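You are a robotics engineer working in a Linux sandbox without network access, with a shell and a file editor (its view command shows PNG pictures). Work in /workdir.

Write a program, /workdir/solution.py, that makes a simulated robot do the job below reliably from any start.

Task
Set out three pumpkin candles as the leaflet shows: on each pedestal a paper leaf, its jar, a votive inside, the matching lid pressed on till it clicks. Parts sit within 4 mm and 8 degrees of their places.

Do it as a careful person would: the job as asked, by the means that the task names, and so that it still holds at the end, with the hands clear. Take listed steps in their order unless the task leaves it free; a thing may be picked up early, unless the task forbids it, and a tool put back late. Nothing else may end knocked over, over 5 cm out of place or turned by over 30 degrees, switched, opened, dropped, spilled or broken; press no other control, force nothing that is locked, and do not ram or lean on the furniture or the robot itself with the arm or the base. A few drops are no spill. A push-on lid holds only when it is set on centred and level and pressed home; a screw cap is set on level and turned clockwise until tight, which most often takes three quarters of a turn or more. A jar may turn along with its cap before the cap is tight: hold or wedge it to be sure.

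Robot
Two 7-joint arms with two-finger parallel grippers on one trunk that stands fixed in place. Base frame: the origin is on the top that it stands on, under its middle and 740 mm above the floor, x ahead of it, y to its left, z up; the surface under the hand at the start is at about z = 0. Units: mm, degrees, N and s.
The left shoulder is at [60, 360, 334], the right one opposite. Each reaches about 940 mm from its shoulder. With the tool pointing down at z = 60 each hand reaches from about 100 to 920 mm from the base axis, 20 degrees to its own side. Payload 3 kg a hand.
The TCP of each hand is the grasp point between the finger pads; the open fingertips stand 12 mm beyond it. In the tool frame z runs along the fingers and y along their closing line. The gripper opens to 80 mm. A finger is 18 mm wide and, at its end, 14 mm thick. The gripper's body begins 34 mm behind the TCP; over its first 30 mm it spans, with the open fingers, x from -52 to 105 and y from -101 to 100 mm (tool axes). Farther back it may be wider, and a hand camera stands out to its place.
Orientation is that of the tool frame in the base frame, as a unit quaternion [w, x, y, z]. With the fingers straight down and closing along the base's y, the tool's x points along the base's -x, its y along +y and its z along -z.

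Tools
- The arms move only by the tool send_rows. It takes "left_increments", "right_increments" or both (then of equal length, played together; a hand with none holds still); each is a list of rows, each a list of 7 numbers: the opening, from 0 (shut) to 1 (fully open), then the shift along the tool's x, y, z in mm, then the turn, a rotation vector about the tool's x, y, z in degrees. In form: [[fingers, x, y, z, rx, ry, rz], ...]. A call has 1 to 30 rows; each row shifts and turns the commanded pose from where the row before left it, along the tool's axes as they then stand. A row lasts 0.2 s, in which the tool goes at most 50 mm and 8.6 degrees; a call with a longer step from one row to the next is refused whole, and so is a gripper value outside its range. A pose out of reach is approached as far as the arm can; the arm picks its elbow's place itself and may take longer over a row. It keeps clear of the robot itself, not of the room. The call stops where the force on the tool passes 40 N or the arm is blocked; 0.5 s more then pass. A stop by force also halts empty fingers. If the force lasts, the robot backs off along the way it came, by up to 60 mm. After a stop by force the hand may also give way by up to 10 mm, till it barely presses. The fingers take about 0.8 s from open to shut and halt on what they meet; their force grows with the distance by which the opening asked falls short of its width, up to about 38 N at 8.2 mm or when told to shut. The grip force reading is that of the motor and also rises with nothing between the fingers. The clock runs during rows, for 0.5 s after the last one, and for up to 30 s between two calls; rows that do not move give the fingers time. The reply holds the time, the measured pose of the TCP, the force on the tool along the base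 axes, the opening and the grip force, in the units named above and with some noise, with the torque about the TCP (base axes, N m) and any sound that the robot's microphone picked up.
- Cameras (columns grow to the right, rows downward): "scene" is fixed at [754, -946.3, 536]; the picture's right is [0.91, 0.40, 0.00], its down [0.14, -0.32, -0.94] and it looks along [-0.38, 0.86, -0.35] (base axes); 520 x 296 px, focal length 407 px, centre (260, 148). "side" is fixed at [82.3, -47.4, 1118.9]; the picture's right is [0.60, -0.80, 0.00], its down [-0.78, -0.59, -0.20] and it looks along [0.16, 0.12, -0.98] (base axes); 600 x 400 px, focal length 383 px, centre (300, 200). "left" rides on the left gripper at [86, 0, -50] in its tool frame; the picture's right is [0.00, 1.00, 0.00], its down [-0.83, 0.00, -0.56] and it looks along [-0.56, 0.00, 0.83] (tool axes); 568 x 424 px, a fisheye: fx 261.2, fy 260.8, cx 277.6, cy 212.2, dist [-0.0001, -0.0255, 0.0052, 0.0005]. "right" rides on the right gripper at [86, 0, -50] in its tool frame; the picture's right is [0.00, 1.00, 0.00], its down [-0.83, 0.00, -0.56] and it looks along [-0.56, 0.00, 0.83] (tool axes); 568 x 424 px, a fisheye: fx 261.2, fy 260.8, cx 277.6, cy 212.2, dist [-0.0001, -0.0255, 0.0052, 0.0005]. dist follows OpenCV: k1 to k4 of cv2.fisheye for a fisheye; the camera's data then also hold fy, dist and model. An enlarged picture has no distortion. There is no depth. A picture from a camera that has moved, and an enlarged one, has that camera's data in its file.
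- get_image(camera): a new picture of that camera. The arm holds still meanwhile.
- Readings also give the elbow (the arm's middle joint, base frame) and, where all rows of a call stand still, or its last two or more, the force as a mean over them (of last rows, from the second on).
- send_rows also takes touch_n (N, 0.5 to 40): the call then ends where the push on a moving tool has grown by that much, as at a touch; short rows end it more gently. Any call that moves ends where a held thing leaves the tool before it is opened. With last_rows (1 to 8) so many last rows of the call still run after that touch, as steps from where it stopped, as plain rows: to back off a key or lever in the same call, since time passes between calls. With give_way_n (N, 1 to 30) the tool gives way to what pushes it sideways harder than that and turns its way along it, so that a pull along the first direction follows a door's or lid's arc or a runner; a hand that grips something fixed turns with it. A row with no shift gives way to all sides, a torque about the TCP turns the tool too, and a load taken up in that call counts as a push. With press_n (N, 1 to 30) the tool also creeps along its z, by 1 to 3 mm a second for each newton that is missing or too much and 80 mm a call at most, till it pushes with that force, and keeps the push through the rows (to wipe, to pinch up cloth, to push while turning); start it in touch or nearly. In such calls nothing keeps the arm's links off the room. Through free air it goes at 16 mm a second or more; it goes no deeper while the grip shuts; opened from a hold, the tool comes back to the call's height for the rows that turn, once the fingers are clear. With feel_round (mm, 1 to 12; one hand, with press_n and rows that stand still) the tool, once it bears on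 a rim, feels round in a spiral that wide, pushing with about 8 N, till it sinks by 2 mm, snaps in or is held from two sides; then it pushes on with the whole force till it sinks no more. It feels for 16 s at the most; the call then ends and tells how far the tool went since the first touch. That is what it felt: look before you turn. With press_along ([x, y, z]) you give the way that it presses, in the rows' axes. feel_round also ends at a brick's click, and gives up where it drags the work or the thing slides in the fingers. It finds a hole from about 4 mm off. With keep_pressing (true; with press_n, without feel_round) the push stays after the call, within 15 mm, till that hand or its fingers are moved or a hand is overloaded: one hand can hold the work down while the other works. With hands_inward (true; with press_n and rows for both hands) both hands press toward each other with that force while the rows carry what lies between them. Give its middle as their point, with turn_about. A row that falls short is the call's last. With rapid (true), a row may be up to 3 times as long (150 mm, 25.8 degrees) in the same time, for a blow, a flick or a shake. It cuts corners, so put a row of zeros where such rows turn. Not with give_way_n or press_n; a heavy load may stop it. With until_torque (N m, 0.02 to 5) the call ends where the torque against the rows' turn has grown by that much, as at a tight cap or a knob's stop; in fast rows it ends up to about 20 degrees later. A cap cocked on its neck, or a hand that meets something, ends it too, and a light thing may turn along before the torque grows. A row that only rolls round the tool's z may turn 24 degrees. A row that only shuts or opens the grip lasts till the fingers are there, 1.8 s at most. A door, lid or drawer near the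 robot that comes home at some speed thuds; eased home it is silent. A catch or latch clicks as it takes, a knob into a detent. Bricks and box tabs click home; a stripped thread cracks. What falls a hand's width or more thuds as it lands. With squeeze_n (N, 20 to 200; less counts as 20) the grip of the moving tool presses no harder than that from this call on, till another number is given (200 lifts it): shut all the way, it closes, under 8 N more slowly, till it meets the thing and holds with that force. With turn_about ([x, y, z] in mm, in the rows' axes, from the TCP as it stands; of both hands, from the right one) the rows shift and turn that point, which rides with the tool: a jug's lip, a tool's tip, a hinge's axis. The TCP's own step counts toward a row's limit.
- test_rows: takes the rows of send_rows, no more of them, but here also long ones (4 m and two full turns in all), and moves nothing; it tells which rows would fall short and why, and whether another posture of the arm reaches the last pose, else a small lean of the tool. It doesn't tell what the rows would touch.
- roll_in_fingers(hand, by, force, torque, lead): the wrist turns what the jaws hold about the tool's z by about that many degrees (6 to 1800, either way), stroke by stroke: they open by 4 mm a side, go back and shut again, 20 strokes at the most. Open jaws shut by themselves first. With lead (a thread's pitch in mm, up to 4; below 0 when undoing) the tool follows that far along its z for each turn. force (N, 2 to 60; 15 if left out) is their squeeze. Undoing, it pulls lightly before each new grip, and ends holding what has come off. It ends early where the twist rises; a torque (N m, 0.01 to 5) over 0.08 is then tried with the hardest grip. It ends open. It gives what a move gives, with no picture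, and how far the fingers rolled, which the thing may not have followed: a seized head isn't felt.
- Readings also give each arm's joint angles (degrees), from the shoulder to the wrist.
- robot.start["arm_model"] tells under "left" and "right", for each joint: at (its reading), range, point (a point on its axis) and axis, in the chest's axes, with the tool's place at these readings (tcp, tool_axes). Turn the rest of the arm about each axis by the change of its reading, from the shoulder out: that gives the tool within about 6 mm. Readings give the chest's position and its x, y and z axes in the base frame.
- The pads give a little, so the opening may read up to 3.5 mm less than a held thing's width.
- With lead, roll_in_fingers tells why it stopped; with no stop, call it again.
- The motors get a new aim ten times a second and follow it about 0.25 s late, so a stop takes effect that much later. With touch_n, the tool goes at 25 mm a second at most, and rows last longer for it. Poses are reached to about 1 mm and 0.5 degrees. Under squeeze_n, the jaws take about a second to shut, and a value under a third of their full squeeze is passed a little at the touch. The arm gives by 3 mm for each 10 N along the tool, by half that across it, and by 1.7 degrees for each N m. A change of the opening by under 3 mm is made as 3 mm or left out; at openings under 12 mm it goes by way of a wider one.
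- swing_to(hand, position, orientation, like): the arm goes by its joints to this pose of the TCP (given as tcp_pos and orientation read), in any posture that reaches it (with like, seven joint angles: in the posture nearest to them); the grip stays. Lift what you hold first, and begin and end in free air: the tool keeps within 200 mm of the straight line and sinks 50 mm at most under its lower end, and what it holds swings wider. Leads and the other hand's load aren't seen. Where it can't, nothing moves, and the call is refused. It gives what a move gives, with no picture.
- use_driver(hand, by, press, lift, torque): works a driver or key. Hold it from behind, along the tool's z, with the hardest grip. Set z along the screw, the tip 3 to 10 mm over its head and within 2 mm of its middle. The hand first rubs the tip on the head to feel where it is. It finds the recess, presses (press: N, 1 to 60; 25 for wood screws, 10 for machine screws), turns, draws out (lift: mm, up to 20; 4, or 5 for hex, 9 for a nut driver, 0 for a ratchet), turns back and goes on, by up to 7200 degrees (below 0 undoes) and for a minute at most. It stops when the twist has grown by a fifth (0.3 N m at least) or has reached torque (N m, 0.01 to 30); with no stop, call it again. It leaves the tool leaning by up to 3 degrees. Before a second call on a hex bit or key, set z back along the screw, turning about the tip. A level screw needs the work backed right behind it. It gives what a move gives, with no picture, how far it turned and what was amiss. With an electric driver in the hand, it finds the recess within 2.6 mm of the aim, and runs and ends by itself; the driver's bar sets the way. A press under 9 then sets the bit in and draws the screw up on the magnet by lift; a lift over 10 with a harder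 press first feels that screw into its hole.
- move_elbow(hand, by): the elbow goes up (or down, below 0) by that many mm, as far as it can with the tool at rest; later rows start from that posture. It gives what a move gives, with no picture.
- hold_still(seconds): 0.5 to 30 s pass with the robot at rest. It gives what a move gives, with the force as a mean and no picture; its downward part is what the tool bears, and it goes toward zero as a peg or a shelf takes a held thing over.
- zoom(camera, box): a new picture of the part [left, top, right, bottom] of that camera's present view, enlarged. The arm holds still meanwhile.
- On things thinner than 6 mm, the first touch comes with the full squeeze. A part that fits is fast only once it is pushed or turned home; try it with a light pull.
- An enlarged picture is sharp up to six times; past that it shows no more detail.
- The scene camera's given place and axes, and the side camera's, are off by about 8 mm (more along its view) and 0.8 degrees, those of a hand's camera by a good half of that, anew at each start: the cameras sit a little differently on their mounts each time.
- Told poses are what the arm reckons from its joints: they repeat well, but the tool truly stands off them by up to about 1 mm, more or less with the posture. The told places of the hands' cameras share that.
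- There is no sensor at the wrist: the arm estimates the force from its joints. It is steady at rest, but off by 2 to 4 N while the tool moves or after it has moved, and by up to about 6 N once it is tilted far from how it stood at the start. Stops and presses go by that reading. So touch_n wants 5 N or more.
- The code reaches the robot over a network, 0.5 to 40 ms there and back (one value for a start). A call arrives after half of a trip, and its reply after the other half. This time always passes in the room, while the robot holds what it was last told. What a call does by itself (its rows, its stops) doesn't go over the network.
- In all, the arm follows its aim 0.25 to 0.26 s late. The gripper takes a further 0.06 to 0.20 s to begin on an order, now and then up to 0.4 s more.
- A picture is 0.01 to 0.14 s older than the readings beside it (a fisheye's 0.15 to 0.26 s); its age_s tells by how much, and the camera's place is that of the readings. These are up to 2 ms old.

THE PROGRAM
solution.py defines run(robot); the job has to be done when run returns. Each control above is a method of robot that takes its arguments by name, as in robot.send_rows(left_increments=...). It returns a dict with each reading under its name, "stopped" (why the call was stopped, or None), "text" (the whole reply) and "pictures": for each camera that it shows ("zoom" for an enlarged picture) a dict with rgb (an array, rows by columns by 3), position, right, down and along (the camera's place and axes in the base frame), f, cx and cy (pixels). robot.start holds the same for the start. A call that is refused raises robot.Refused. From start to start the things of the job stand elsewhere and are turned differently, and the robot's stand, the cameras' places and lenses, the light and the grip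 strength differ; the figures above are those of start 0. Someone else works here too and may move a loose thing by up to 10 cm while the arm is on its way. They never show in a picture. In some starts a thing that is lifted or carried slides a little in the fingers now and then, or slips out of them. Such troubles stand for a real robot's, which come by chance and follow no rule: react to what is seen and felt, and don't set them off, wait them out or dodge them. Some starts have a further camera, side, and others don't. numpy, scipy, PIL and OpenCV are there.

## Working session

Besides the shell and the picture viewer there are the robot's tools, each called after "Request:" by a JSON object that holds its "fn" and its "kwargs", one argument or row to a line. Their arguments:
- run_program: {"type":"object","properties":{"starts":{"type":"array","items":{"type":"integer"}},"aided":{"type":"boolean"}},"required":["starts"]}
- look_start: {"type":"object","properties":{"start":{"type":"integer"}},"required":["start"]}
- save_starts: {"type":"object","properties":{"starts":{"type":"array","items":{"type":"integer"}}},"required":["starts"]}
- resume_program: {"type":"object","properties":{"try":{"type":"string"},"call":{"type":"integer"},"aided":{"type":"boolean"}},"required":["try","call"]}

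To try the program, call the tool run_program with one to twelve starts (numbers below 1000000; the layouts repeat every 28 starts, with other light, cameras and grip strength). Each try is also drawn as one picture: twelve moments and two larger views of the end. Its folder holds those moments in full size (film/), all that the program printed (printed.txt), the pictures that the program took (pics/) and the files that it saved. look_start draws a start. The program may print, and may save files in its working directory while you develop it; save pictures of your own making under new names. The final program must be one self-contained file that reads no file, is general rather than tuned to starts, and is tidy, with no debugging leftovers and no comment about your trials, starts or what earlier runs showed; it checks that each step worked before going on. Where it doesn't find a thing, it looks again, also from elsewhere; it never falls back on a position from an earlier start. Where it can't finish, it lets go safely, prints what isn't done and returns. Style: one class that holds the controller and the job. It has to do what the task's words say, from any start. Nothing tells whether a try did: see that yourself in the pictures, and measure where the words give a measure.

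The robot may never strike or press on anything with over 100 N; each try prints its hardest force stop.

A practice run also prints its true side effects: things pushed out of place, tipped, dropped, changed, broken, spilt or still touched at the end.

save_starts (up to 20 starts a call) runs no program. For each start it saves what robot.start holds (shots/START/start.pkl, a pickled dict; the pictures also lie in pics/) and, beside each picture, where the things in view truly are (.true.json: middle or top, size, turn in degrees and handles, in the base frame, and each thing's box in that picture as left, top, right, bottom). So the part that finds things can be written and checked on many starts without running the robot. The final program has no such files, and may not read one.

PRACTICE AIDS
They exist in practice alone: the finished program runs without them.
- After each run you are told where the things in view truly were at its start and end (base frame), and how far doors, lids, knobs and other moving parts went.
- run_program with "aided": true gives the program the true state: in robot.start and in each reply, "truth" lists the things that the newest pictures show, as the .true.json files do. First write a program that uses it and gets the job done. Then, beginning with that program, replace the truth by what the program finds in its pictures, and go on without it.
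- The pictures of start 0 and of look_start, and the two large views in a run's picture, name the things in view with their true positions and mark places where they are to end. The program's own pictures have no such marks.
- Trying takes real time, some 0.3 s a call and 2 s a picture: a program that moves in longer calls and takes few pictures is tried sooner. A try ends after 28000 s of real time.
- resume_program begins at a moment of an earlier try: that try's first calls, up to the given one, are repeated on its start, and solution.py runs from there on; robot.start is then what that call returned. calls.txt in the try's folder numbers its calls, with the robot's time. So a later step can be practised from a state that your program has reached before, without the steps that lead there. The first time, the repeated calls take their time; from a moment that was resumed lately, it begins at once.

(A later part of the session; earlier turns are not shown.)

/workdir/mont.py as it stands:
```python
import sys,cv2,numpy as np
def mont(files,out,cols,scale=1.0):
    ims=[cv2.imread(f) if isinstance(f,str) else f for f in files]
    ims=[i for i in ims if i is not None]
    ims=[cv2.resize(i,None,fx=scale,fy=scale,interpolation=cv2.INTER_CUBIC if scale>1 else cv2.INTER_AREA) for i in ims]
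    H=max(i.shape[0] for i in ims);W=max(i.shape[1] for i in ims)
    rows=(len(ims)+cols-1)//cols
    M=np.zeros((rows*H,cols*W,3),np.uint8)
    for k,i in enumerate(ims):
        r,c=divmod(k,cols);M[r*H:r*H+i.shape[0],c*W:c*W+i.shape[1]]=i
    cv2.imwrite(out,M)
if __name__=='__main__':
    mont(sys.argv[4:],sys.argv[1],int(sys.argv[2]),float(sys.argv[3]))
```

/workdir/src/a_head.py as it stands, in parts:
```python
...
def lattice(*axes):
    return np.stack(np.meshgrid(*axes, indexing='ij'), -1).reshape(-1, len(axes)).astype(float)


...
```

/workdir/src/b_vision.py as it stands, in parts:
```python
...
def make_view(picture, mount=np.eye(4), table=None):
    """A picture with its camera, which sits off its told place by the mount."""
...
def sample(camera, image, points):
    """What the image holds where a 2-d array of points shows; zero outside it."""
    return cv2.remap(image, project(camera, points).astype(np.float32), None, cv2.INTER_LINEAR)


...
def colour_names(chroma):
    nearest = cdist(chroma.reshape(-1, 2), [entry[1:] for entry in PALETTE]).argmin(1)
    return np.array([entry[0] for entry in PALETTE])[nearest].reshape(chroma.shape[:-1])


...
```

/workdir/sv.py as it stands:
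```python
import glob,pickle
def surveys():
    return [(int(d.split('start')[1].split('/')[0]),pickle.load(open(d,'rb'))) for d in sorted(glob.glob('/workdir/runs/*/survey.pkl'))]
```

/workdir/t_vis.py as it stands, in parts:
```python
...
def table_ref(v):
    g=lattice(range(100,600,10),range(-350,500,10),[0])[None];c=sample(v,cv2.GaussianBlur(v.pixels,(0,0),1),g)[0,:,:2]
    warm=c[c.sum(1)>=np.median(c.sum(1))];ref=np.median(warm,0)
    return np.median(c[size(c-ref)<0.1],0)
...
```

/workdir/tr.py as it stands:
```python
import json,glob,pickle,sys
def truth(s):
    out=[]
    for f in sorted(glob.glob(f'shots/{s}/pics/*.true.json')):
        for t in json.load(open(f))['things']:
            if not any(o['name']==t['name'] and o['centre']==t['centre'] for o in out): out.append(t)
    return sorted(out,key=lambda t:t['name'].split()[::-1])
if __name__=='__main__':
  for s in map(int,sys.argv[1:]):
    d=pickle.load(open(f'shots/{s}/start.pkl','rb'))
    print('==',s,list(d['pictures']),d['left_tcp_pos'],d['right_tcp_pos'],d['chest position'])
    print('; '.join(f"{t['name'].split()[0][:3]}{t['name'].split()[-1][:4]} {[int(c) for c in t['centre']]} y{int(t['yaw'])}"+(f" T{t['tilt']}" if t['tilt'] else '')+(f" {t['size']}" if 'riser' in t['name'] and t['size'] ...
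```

View /workdir/start0/pics/000_scene.png

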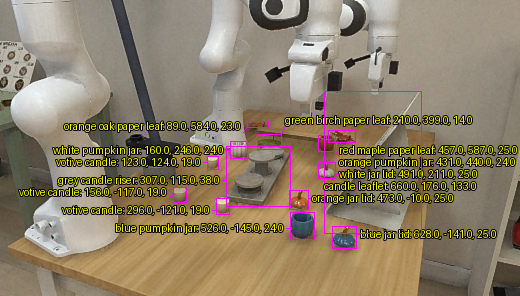

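View /workdir/start0/pics/000_side.png

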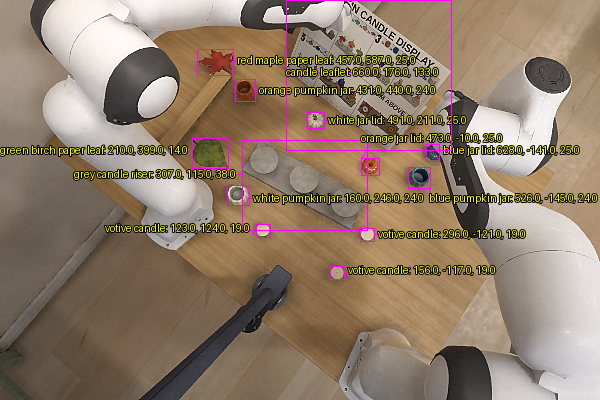

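```bash
cd /workdir && python tr.py 14 15 16 17 18 19 20 21 22 23 24 25 26 27 | grep -v '^=='; ls v; ls runs/004_start0 runs/010_start28; python - <<'E'
import pickle
d=pickle.load(open('shots/0/start.pkl','rb'))
print(d['arm_model']['left']); print([k for k in d])
E
```

```text
votcand [400, -216, 19] y36; votcand [176, -202, 19] y56; votcand [236, 114, 19] y104; blujar [472, 0, 24] y-134; orajar [233, -78, 24] y-60; whijar [135, 10, 24] y164; greleaf [416, 426, 30] y-102; redleaf [584, 434, 27] y-135 T11; oraleaf [195, 260, 14] y-119; canleaf [667, 53, 133] y-94; blulid [390, -334, 25] y-97; oralid [389, -142, 25] y104; whilid [77, -97, 25] y178; grerise [347, 95, 38] y-91
votcand [63, 82, 19] y-162; votcand [397, 288, 19] y93; votcand [378, -217, 19] y158; blujar [160, -185, 24] y-102; orajar [412, 405, 24] y116; whijar [48, 206, 24] y-96; greleaf [232, 595, 30] y106; redleaf [383, 609, 30] y-168; oraleaf [70, 527, 26] y148 T16; canleaf [617, 234, 133] y-85; blulid [442, -80, 25] y-76; oralid [369, 16, 25] y167; whilid [445, 158, 25] y-7; learest [234, 579, 8] y-86; grerise [241, 177, 38] y85
votcand [382, -379, 19] y108; votcand [233, 28, 19] y129; votcand [467, 151, 19] y-107; blujar [172, -147, 24] y155; orajar [129, 16, 24] y-67; whijar [209, 133, 24] y77; greleaf [405, 401, 30] y-91; redleaf [577, 459, 24] y-86 T10; oraleaf [196, 275, 14] y-105; canleaf [649, 118, 133] y-98; blulid [541, -339, 25] y-13; oralid [562, -257, 25] y18; whilid [444, -151, 25] y-90; grerise [344, 60, 38] y-90
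votcand [396, -195, 19] y-147; votcand [473, 104, 19] y122; votcand [502, -38, 19] y169; blujar [96, 197, 24] y-157; orajar [203, 276, 24] y73; whijar [496, 217, 24] y-126; greleaf [349, 592, 30] y-96; redleaf [559, 636, 21] y13 T9; oraleaf [235, 698, 22] y93 T7; canleaf [666, 219, 133] y-88; blulid [395, -105, 25] y12; oralid [210, -130, 25] y-103; whilid [192, 25, 25] y6; grerise [351, 273, 38] y-90
votcand [423, -126, 19] y163; votcand [195, 78, 19] y-78; votcand [267, -116, 19] y67; blujar [189, 210, 24] y71; orajar [461, 285, 24] y7; whijar [149, -17, 24] y-5; greleaf [326, 511, 30] y-103; redleaf [487, 577, 26] y162 T11; canleaf [678, 215, 133] y-89; blulid [447, 48, 25] y139; oralid [403, -245, 25] y120; whilid [183, -143, 25] y-177; grerise [319, 168, 38] y-87
votcand [416, -189, 19] y-120; votcand [415, -53, 19] y84; votcand [79, 50, 19] y-99; blujar [364, 301, 24] y113; orajar [63, 208, 24] y177; whijar [132, -129, 24] y64; greleaf [319, 584, 26] y96 T11; redleaf [517, 612, 24] y145 T12; oraleaf [106, 518, 22] y-9 T9; canleaf [556, 217, 133] y-89; blulid [179, -234, 25] y137; oralid [360, 77, 25] y40; whilid [333, -86, 25] y55; learest [329, 539, 8] y-80; grerise [217, 241, 38] y-87
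votcand [184, 54, 19] y-81; votcand [489, 184, 19] y41; votcand [474, -127, 19] y-124; blujar [462, 9, 24] y76; orajar [190, 324, 24] y-87; whijar [140, 179, 24] y21; greleaf [476, 342, 14] y-81; redleaf [543, 497, 30] y10; oraleaf [311, 596, 14] y-180; canleaf [664, 92, 133] y-88; blulid [381, -87, 25] y-174; oralid [146, -118, 25] y30; whilid [415, -208, 25] y-33; learest [427, 478, 8] y-92; grerise [341, 187, 38] y-90
votcand [286, -212, 19] y-12; votcand [240, -145, 19] y34; votcand [402, -151, 19] y171; blujar [501, 96, 24] y-152; orajar [492, 272, 24] y155; whijar [183, 256, 24] y-107; greleaf [368, 557, 14] y110; redleaf [587, 498, 27] y-166 T13; oraleaf [253, 494, 23] y-80 T9; canleaf [682, 84, 133] y-89; blulid [496, -79, 25] y-160; oralid [408, -276, 25] y-98; whilid [538, -245, 25] y-153; grerise [353, 177, 38] y-86
votcand [471, 62, 19] y88; votcand [366, -377, 19] y144; votcand [196, -146, 19] y9; blujar [110, 94, 24] y72; orajar [109, 221, 24] y-130; whijar [211, 14, 24] y-26; greleaf [362, 418, 30] y-95; redleaf [548, 463, 23] y-176 T11; oraleaf [183, 479, 25] y65 T15; canleaf [664, 107, 133] y-86; blulid [429, -286, 25] y-142; oralid [509, -53, 25] y-5; whilid [461, -185, 25] y108; learest [366, 422, 8] y-97; grerise [347, 56, 38] y-89
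votcand [503, -386, 19] y60; votcand [434, -114, 19] y-27; votcand [474, -186, 19] y136; blujar [149, -152, 24] y43; orajar [124, 13, 24] y154; whijar [462, -33, 24] y-98; greleaf [247, 306, 24] y79 T9; redleaf [488, 239, 28] y-102 T17; oraleaf [80, 192, 14] y-77; canleaf [656, -113, 133] y-94; blulid [622, -475, 25] y-2; oralid [401, -494, 25] y-176; whilid [378, -578, 25] y88; grerise [295, -217, 38] y95
votcand [141, -62, 19] y157; votcand [446, -195, 19] y-5; votcand [133, 28, 19] y-66; blujar [438, 180, 24] y126; orajar [484, 371, 24] y-157; whijar [173, 258, 24] y-65; greleaf [310, 510, 30] y-102; redleaf [518, 559, 20] y91 T8; oraleaf [157, 621, 23] y40 T10; canleaf [651, 162, 133] y-95; blulid [445, 61, 25] y83; oralid [458, -47, 25] y-116; whilid [672, -109, 25] y167; grerise [321, 168, 38] y-92
votcand [538, -96, 19] y90; votcand [479, 9, 19] y-129; votcand [367, -326, 19] y86; blujar [485, 211, 24] y45; orajar [501, 338, 24] y-86; whijar [187, 308, 24] y-128; greleaf [410, 527, 30] y-90; redleaf [563, 531, 30] y-174; oraleaf [213, 459, 14] y-81; canleaf [666, 166, 133] y-87; blulid [324, -60, 25] y14; oralid [231, -95, 25] y-170; whilid [211, 203, 25] y-179; grerise [353, 203, 38] y-87
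votcand [182, 7, 19] y157; votcand [443, 117, 19] y-1; votcand [459, 182, 19] y-129; blujar [455, 278, 24] y4; orajar [88, 93, 24] y126; whijar [145, -134, 24] y98; greleaf [495, 603, 14] y-40; redleaf [656, 507, 25] y72 T12; oraleaf [300, 538, 30] y0; canleaf [674, 152, 133] y-93; blulid [556, -120, 25] y80; oralid [396, -113, 25] y-174; whilid [485, -227, 25] y3; learest [461, 504, 8] y-95; grerise [313, 177, 38] y-93
votcand [223, 51, 19] y10; votcand [308, -232, 19] y34; votcand [452, -306, 19] y8; blujar [107, -69, 24] y48; orajar [161, 166, 24] y118; whijar [218, -183, 24] y154; greleaf [387, 526, 30] y-90; redleaf [575, 508, 27] y-168 T12; oraleaf [169, 477, 14] y13; canleaf [612, 164, 133] y-90; blulid [337, -130, 25] y-177; oralid [392, -25, 25] y-95; whilid [605, -119, 25] y-133; grerise [358, 218, 38] y-86
a.png
b.png
birch_top.png
c.png
maple_top.png
oak_top.png
panel.png
runs/004_start0:
calls.txt
film
film.png
greenleaf.pkl
greenleafz.pkl
leaflet.pkl
lz0.pkl
lz00.pkl
lz01.pkl
lz10.pkl
lz11.pkl
lz20.pkl
lz21.pkl
orangejar.pkl
orangejarz.pkl
pics
printed.txt
redleaf.pkl
redleafz.pkl
riser.pkl
solution.py
whitelid.pkl
whitelidz.pkl

runs/010_start28:
calls.txt
film
film.png
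pics
printed.txt
solution.py
survey.pkl
{'at': [2.04, 3.52, 2.14, 122.56, -0.16, 53.91, 4.19], 'range': [[-164.0, 164.0], [-99.0, 99.0], [-164.0, 164.0], [6.0, 174.0], [-164.0, 164.0], [-33.0, 179.0], [-209.0, 119.0]], 'point': [[60.0, 360.0, 0.0], [60.0, 360.0, 0.0], [79.4, 359.3, 315.4], [161.5, 353.3, 310.4], [519.5, 326.7, 150.9], [519.5, 326.7, 150.9], [607.3, 320.2, 44.0]], 'axis': [[0.0, 0.0, -1.0], [0.0357, 0.9994, 0.0], [-0.0613, 0.0022, -0.9981], [0.0729, 0.9973, -0.0023], [-0.806, 0.0603, 0.5888], [0.0746, 0.9972, 0.0], [-0.0002, 0.0001, 1.0]], 'slides': [False, False, False, False, False, False, False], 'tcp': [607.3, 320.2, -56.0], 'tool_axes': [[-1.0, 0.0015, -0.0002], [0.0015, 1.0, -0.0001], [0.0002, -0.0001, -1.0]]}
['stopped', 'text', 'time_s', 'left_tcp_pos', 'left_orientation', 'left_contact_force', 'left_ft_torque', 'left_gripper_width', 'left_grasp_force', 'left_joint angles', 'left_elbow', 'right_tcp_pos', 'right_orientation', 'right_contact_force', 'right_ft_torque', 'right_gripper_width', 'right_grasp_force', 'right_joint angles', 'right_elbow', 'chest position', 'chest axes', 'pictures', 'arm_model']
```

View /workdir/v/panel.png

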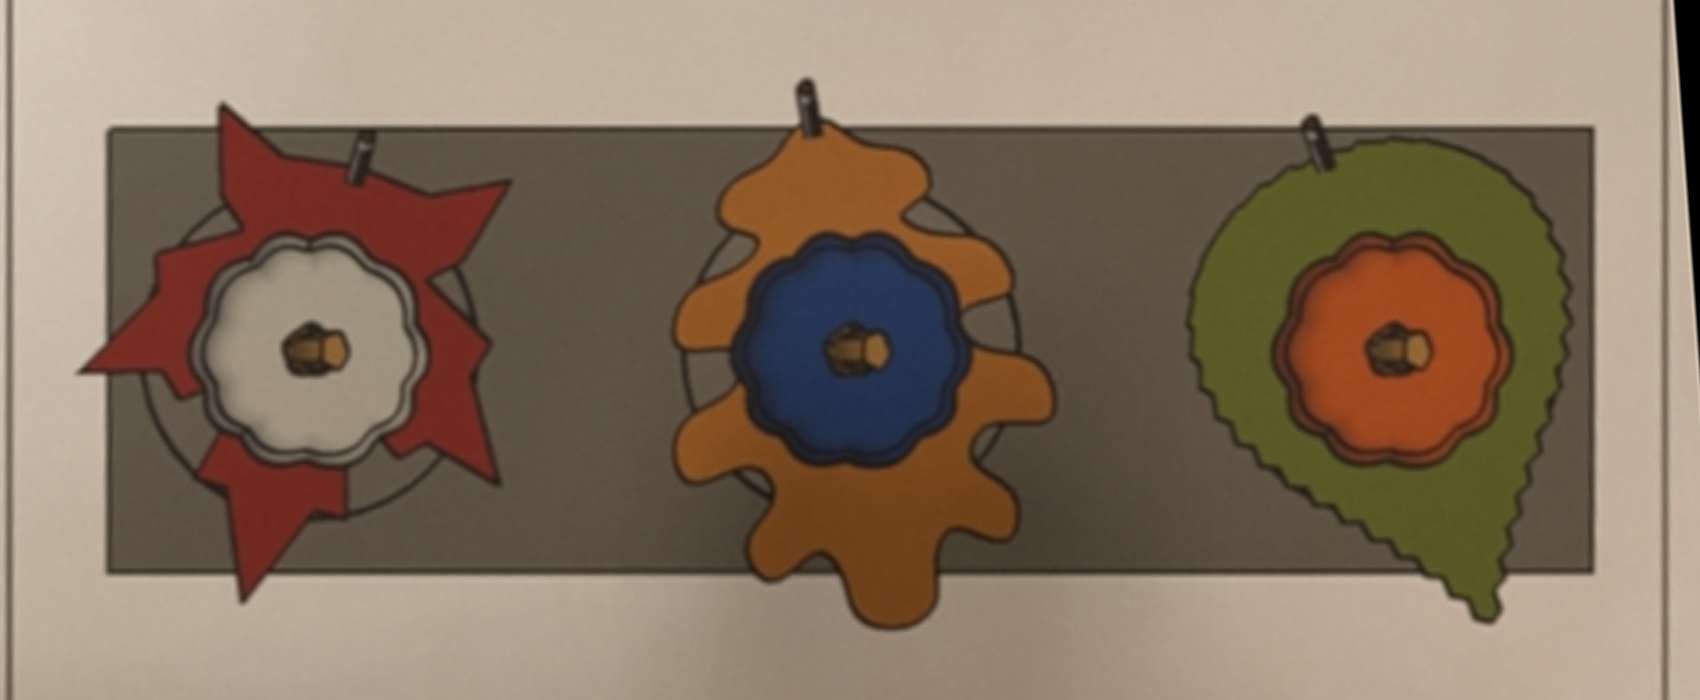

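```bash
cd /workdir && cat runs/008_start25/solution.py && cat runs/008_start25/printed.txt | cut -c1-220 | head -90
```

```text
import sys; sys.path.insert(0,'/workdir')
from base import *
def run(robot):
    b=B(robot);h='left'
    T={t['name']:t for t in robot.start['truth']}
    def tr(n):
        r=robot.get_image(camera='side');print('   TRUTH',[(t['centre'],t['yaw'],t['tilt'],t['foot_top_z']) for t in r['truth'] if t['name']==n])
    def go(p,R,g=None,**k):
        r=b.send(h,b.rows(h,p,R,g,**{a:k.pop(a) for a in list(k) if a=='step'}),**k);show(r,p)
    def show(r,p=None):
        extra={k:v for k,v in r.items() if not k.startswith(('left_','right_','chest','left j')) and k not in('text','truth','pictures','time_s') and v is not None}
        print(p if p is None else np.round(p,1),r['left_tcp_pos'],'F',r['left_contact_force'],'w',r['left_gripper_width'],r['left_grasp_force'],r['time_s'],extra)
    def grip(g,**k): b.g[h]=g;show(b.send(h,[[g,0,0,0,0,0,0]],**k))
    def look(n):
        b.last=robot.hold_still(seconds=.5);b.zoom(h,[157,165,397,405],n)
    up=np.array([0,0,1.])
    Rr=Rz(-87);c=np.array([353,203,0.]);ped=c+Rr@[135,0,56]
    # leaf
    Rl=Rz(-90);p=np.array([410,527,16])+Rl@[-62,0,20];R=Rl@Rz(180)@DOWN
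    go([450,300,330],DOWN);swing(b,h,p+up*150,R);go(p+up*80,R,.4);look('leaf_a');go(p,R,step=20);look('leaf_b');grip(0,squeeze_n=20);look('leaf_c');go(p+up*120,R,step=20);look('leaf_d');tr('green birch paper leaf')
    Rl=Rr@Rz(-70);p=ped+Rl@[-62+3.7,0,20];R=Rl@Rz(180)@DOWN
    swing(b,h,p+up*80,R);look('leaf_e');go(p+up*6,R,step=20);go(p-up*4,R,step=2,touch_n=5);look('leaf_f');grip(.3);go(p+up*80,R,step=20);look('leaf_g');tr('green birch paper leaf');print('goal',ped+Rl@[3.7,0,0])
    # jar
    R=Rz(45-36)@DOWN;p=np.array([485,211,32.])
    go(p+up*150,R,1);go(p+up*80,R);look('jar_a');go(p,R,step=20);grip(0,squeeze_n=20);go(p+up*140,R,step=20);look('jar_b')
    R=Rz(-87+108)@DOWN;p=ped+up*33
    go(p+up*80,R);look('jar_c');go(p+up*6,R,step=20);go(p-up*4,R,step=2,touch_n=6);grip(1);go(p+up*80,R,step=20);look('jar_d');tr('blue pumpkin jar')
    # votive
    R=DOWN;p=np.array([479,9,33.])
    go(p+up*150,R,.7);go(p+up*80,R);look('vot_a');go(p,R,step=20);grip(0,squeeze_n=20);go(p+up*180,R,step=20);look('vot_b')
    p=ped+up*(1+48+13.5)
    go(p+up*95,R);look('vot_c');go(p+up*25,R,step=20);go(p,R,step=4,touch_n=6);look('vot_d');grip(.6);go(p+up*80,R,step=20);look('vot_e');tr('votive candle')
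    # lid
    Rl=Rz(14);R=Rl@DOWN;p=np.array([324,-60,36.])
    go(p+up*150,R,.5);go(p+up*80,R);look('lid_a');go(p,R,step=20);grip(0,squeeze_n=200);go(p+up*180,R,step=20);look('lid_b')
    R=Rr@DOWN;p=ped+up*(1+48-6.5+36)
    go(p+up*80,R);look('lid_c');go(p+up*10,R,step=20);go(p-up*5,R,step=2,touch_n=6);look('lid_d');tr('blue jar lid')
    for k in range(8):
        show(b.send(h,[[0,0,0,1.5,0,0,0],[0]*7]))
        if b.last['stopped'] or b.last['left_contact_force'][2]>30:break
    look('lid_e');grip(.5);go(p+up*80,R,step=20);look('lid_f');tr('blue jar lid');tr('blue pumpkin jar')
[450 300 330] [449.8, 300.5, 330.2] F [0.2, -0.7, -1.1] w 80.1 0.0 1.6 {'head pan, tilt': [21.5, 57.1]}
left swing [410. 589. 186.] err [ 0.2  0.8 -0.7] 0.28 like [-41.  -8.   8. 152.   2.  35.  55.] 0.0 q [-39.3, -7.3, 6.2, 151.9, 1.8, 35.4, 55.6] t 3.7 None
[410. 589. 116.] [409.0, 588.3, 116.4] F [-1.0, 0.8, 0.9] w 32.3 0.0 4.6 {'head pan, tilt': [21.5, 57.1]}
[410. 589.  36.] [410.2, 589.2, 36.1] F [-0.4, -0.1, -1.2] w 32.3 0.1 7.2 {'head pan, tilt': [21.5, 57.1]}
None [410.1, 589.0, 36.1] F [-0.4, -0.1, -1.2] w 3.5 21.5 10.7 {'head pan, tilt': [21.5, 57.1]}
[410. 589. 156.] [409.8, 588.5, 155.7] F [0.5, 0.3, -1.7] w 3.5 21.8 13.4 {'head pan, tilt': [21.5, 57.1]}
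   TRUTH [([410.0, 527.0, 149.0], -90.0, 0, [135.0, 164.0])]
left swing [413.7  91.  156. ] err [0.2 0.  0.4] 0.27 like [ 38.   1.  -1. 148.   0.  31.  60.] 0.0 q [0.3, 0.9, 36.9, 148.1, -0.9, 30.9, 61.0] t 17.4 None
[413.7  91.   82. ] [413.2, 91.0, 81.0] F [0.3, 0.3, 0.5] w 3.5 21.5 19.8 {'head pan, tilt': [21.5, 57.1]}
STOP stopped in row 5 (left hand): the force on the tool changed by as much as was asked; the commanded pose now lies on the row's line, as far along as the tool got
[413.7  91.   72. ] [413.3, 90.9, 76.0] F [-0.3, -1.4, 0.2] w 3.5 22.1 21.3 {'stopped': "stopped in row 5 (left hand): the force on the tool changed by as much as was asked; the commanded pose now lies on the row's line,
None [413.4, 91.0, 76.0] F [-0.2, -1.3, 0.1] w 23.5 0.0 23.4 {'head pan, tilt': [21.5, 57.1]}
[413.7  91.  156. ] [413.0, 90.2, 156.6] F [1.2, 1.3, -2.3] w 23.5 0.0 24.9 {'head pan, tilt': [21.5, 57.1]}
   TRUTH [([356.0, 67.0, 70.0], -158.0, 0, [56.0, 84.0])]
goal [356.65948614  66.73930763  56.        ]
[485. 211. 182.] [485.8, 212.0, 182.2] F [-1.1, 0.4, -1.5] w 80.1 0.1 27.3 {'head pan, tilt': [21.5, 57.1]}
[485. 211. 112.] [484.1, 210.5, 111.9] F [0.6, 0.6, -1.2] w 80.1 0.0 28.2 {'head pan, tilt': [21.5, 57.1]}
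[485. 211.  32.] [484.9, 210.7, 31.7] F [-0.9, 0.2, 0.0] w 80.1 0.1 30.6 {'head pan, tilt': [21.5, 57.1]}
None [484.9, 210.8, 31.6] F [-0.9, 0.3, 0.0] w 58.3 17.7 32.5 {'head pan, tilt': [21.5, 57.1]}
[485. 211. 172.] [485.5, 210.8, 171.9] F [0.2, 1.0, -3.4] w 58.3 17.6 34.6 {'head pan, tilt': [21.5, 57.1]}
[360.1  68.2 169. ] [359.8, 69.0, 169.2] F [-0.2, 1.3, -2.8] w 58.3 17.8 37.2 {'head pan, tilt': [21.5, 57.1]}
[360.1  68.2  95. ] [359.8, 67.7, 94.5] F [0.1, 0.0, -1.5] w 58.3 17.8 39.5 {'head pan, tilt': [21.5, 57.1]}
STOP stopped in row 5 (left hand): the force on the tool changed by as much as was asked; the commanded pose now lies on the row's line, as far along as the tool got
[360.1  68.2  85. ] [360.0, 68.1, 88.4] F [-0.3, 1.0, -0.9] w 58.3 17.7 41.0 {'stopped': "stopped in row 5 (left hand): the force on the tool changed by as much as was asked; the commanded pose now lies on the row's line
None [360.0, 68.0, 88.4] F [0.0, 1.1, -0.7] w 80.1 0.0 42.2 {'head pan, tilt': [21.5, 57.1]}
[360.1  68.2 169. ] [359.4, 69.1, 169.3] F [-0.2, -0.3, -2.2] w 80.1 0.1 43.7 {'head pan, tilt': [21.5, 57.1]}
   TRUTH [([360.0, 68.0, 81.0], 57.0, 0, [57.0, 105.0])]
[479.   9. 183.] [480.1, 9.1, 182.4] F [-0.9, 1.4, -1.6] w 56.1 0.0 46.0 {'head pan, tilt': [21.5, 57.1]}
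[479.   9. 113.] [478.4, 8.7, 114.5] F [-0.9, 0.1, -0.6] w 56.1 0.1 47.0 {'head pan, tilt': [21.5, 57.1]}
[479.   9.  33.] [479.0, 9.8, 32.6] F [-0.3, 1.0, -1.1] w 56.1 0.1 49.5 {'head pan, tilt': [21.5, 57.1]}
None [479.1, 9.7, 33.0] F [-0.1, 0.9, -0.9] w 35.9 17.5 51.2 {'head pan, tilt': [21.5, 57.1]}
[479.   9. 213.] [479.6, 8.4, 212.7] F [-1.1, 0.3, -2.5] w 35.9 21.3 54.3 {'head pan, tilt': [21.5, 57.1]}
[360.1  68.2 213.5] [359.8, 68.0, 214.0] F [0.8, 0.4, -2.1] w 35.9 21.5 56.6 {'head pan, tilt': [21.5, 57.1]}
[360.1  68.2 143.5] [360.2, 68.3, 143.4] F [-0.1, -0.6, -0.1] w 35.9 21.7 59.0 {'head pan, tilt': [21.5, 57.1]}
[360.1  68.2 118.5] [360.2, 68.9, 117.6] F [0.7, -0.1, -0.4] w 35.9 21.1 60.9 {'head pan, tilt': [21.5, 57.1]}
None [360.2, 68.9, 117.7] F [0.6, -0.1, 0.0] w 47.7 0.0 62.8 {'head pan, tilt': [21.5, 57.1]}
[360.1  68.2 198.5] [359.3, 67.9, 199.5] F [0.3, 0.5, -2.0] w 47.7 0.1 64.4 {'head pan, tilt': [21.5, 57.1]}
   TRUTH [([538.0, -96.0, 19.0], 90.0, 0, [0.0, 38.0]), ([360.0, 69.0, 82.0], -132.0, 0, [63.0, 101.0]), ([367.0, -326.0, 19.0], 86.0, 0, [0.0, 38.0])]
[324. -60. 186.] [324.4, -60.5, 185.5] F [0.6, 1.5, -2.1] w 39.8 0.0 66.8 {'head pan, tilt': [21.5, 57.1]}
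[324. -60. 116.] [323.8, -60.1, 116.4] F [0.1, 0.7, -0.1] w 39.8 0.1 67.8 {'head pan, tilt': [21.5, 57.1]}
[324. -60.  36.] [324.3, -59.1, 35.3] F [-0.9, -0.2, -0.3] w 39.8 0.1 70.3 {'head pan, tilt': [21.5, 57.1]}
None [324.3, -59.1, 35.4] F [-0.7, -0.2, -0.7] w 8.6 36.3 71.6 {'head pan, tilt': [21.5, 57.1]}
[324. -60. 216.] [324.6, -60.3, 216.8] F [-0.6, 0.3, -3.0] w 8.6 36.2 74.1 {'head pan, tilt': [21.5, 57.1]}
[360.1  68.2 214.5] [360.6, 67.8, 215.6] F [-0.8, -1.1, -1.6] w 8.6 36.7 78.8 {'head pan, tilt': [21.5, 57.1]}
[360.1  68.2 144.5] [359.2, 67.7, 144.3] F [0.7, 1.1, -1.6] w 8.6 36.3 81.2 {'head pan, tilt': [21.5, 57.1]}
STOP stopped in row 7 (left hand): the force on the tool changed by as much as was asked; the commanded pose now lies on the row's line, as far along as the tool got
[360.1  68.2 129.5] [360.7, 68.3, 134.7] F [-0.4, 0.2, 0.5] w 8.6 35.8 83.2 {'stopped': "stopped in row 7 (left hand): the force on the tool changed by as much as was asked; the commanded pose now lies on the row's line,
   TRUTH [([360.0, 69.0, 124.0], -87.0, 0, [99.0, 150.0])]
None [360.3, 69.1, 134.8] F [-0.6, 0.0, 2.7] w 8.6 35.5 85.2 {'head pan, tilt': [21.5, 57.1]}
None [360.9, 68.5, 134.5] F [-1.9, 1.1, 8.9] w 8.6 36.1 86.1 {'head pan, tilt': [21.5, 57.1]}
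None [361.1, 68.4, 134.5] F [-2.4, 0.2, 11.6] w 8.6 36.1 87.0 {'head pan, tilt': [21.5, 57.1]}
None [361.4, 68.1, 133.6] F [-2.8, 0.6, 14.5] w 8.6 35.7 88.0 {'head pan, tilt': [21.5, 57.1], 'heard': 'snap'}
None [361.6, 68.0, 133.6] F [-4.7, 1.9, 18.7] w 8.6 36.4 89.0 {'head pan, tilt': [21.5, 57.1]}
None [361.6, 67.7, 133.5] F [-4.4, 4.5, 24.4] w 8.6 36.6 89.9 {'head pan, tilt': [21.5, 57.1]}
None [361.7, 67.5, 133.6] F [-4.9, 5.1, 27.7] w 8.6 35.2 90.8 {'head pan, tilt': [21.5, 57.1]}
None [361.8, 67.4, 133.5] F [-5.8, 4.8, 33.8] w 8.6 35.9 91.7 {'head pan, tilt': [21.5, 57.1]}
None [361.9, 67.4, 133.4] F [0.5, -0.4, 0.4] w 39.6 0.2 94.8 {'head pan, tilt': [21.5, 57.1]}
[360.1  68.2 214.5] [358.7, 69.3, 203.9] F [-0.3, 0.3, -3.5] w 39.6 0.0 96.3 {'head pan, tilt': [21.5, 57.1]}
   TRUTH [([361.0, 68.0, 123.0], -87.0, 0, [98.0, 148.0])]
   TRUTH [([361.0, 68.0, 81.0], 56.0, 0, [57.0, 105.0])]
```

```bash
cd /workdir && cat > t_top.py <<'E'
from t_vis import *
ims=[]
COL=dict(table=(90,130,160),pale=(255,255,255),blue=(255,0,0),green=(0,200,0),red=(0,0,255),orange=(0,140,255))
G=lattice(range(800,-100,-4),range(950,-700,-4),[10]).reshape(225,-1,3)
for s,d in surveys()[:15:2]:
    row=[]
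    for h in('left','right'):
        v=make_view(d[h]);v.table=table_ref(v)
        row.append(sample(v,d[h]['rgb'][:,:,::-1].copy(),G))
        n=colour_names(sample(v,cv2.GaussianBlur(v.pixels,(0,0),.7),G)[...,:2]-v.table)
        im=np.zeros(n.shape+(3,),np.uint8)
        for k,c in COL.items():im[n==k]=c
        row.append(im)
    ims+=row
mont(ims,'v/a.png',4)
E
python t_top.py
```

```text
(no output)
```

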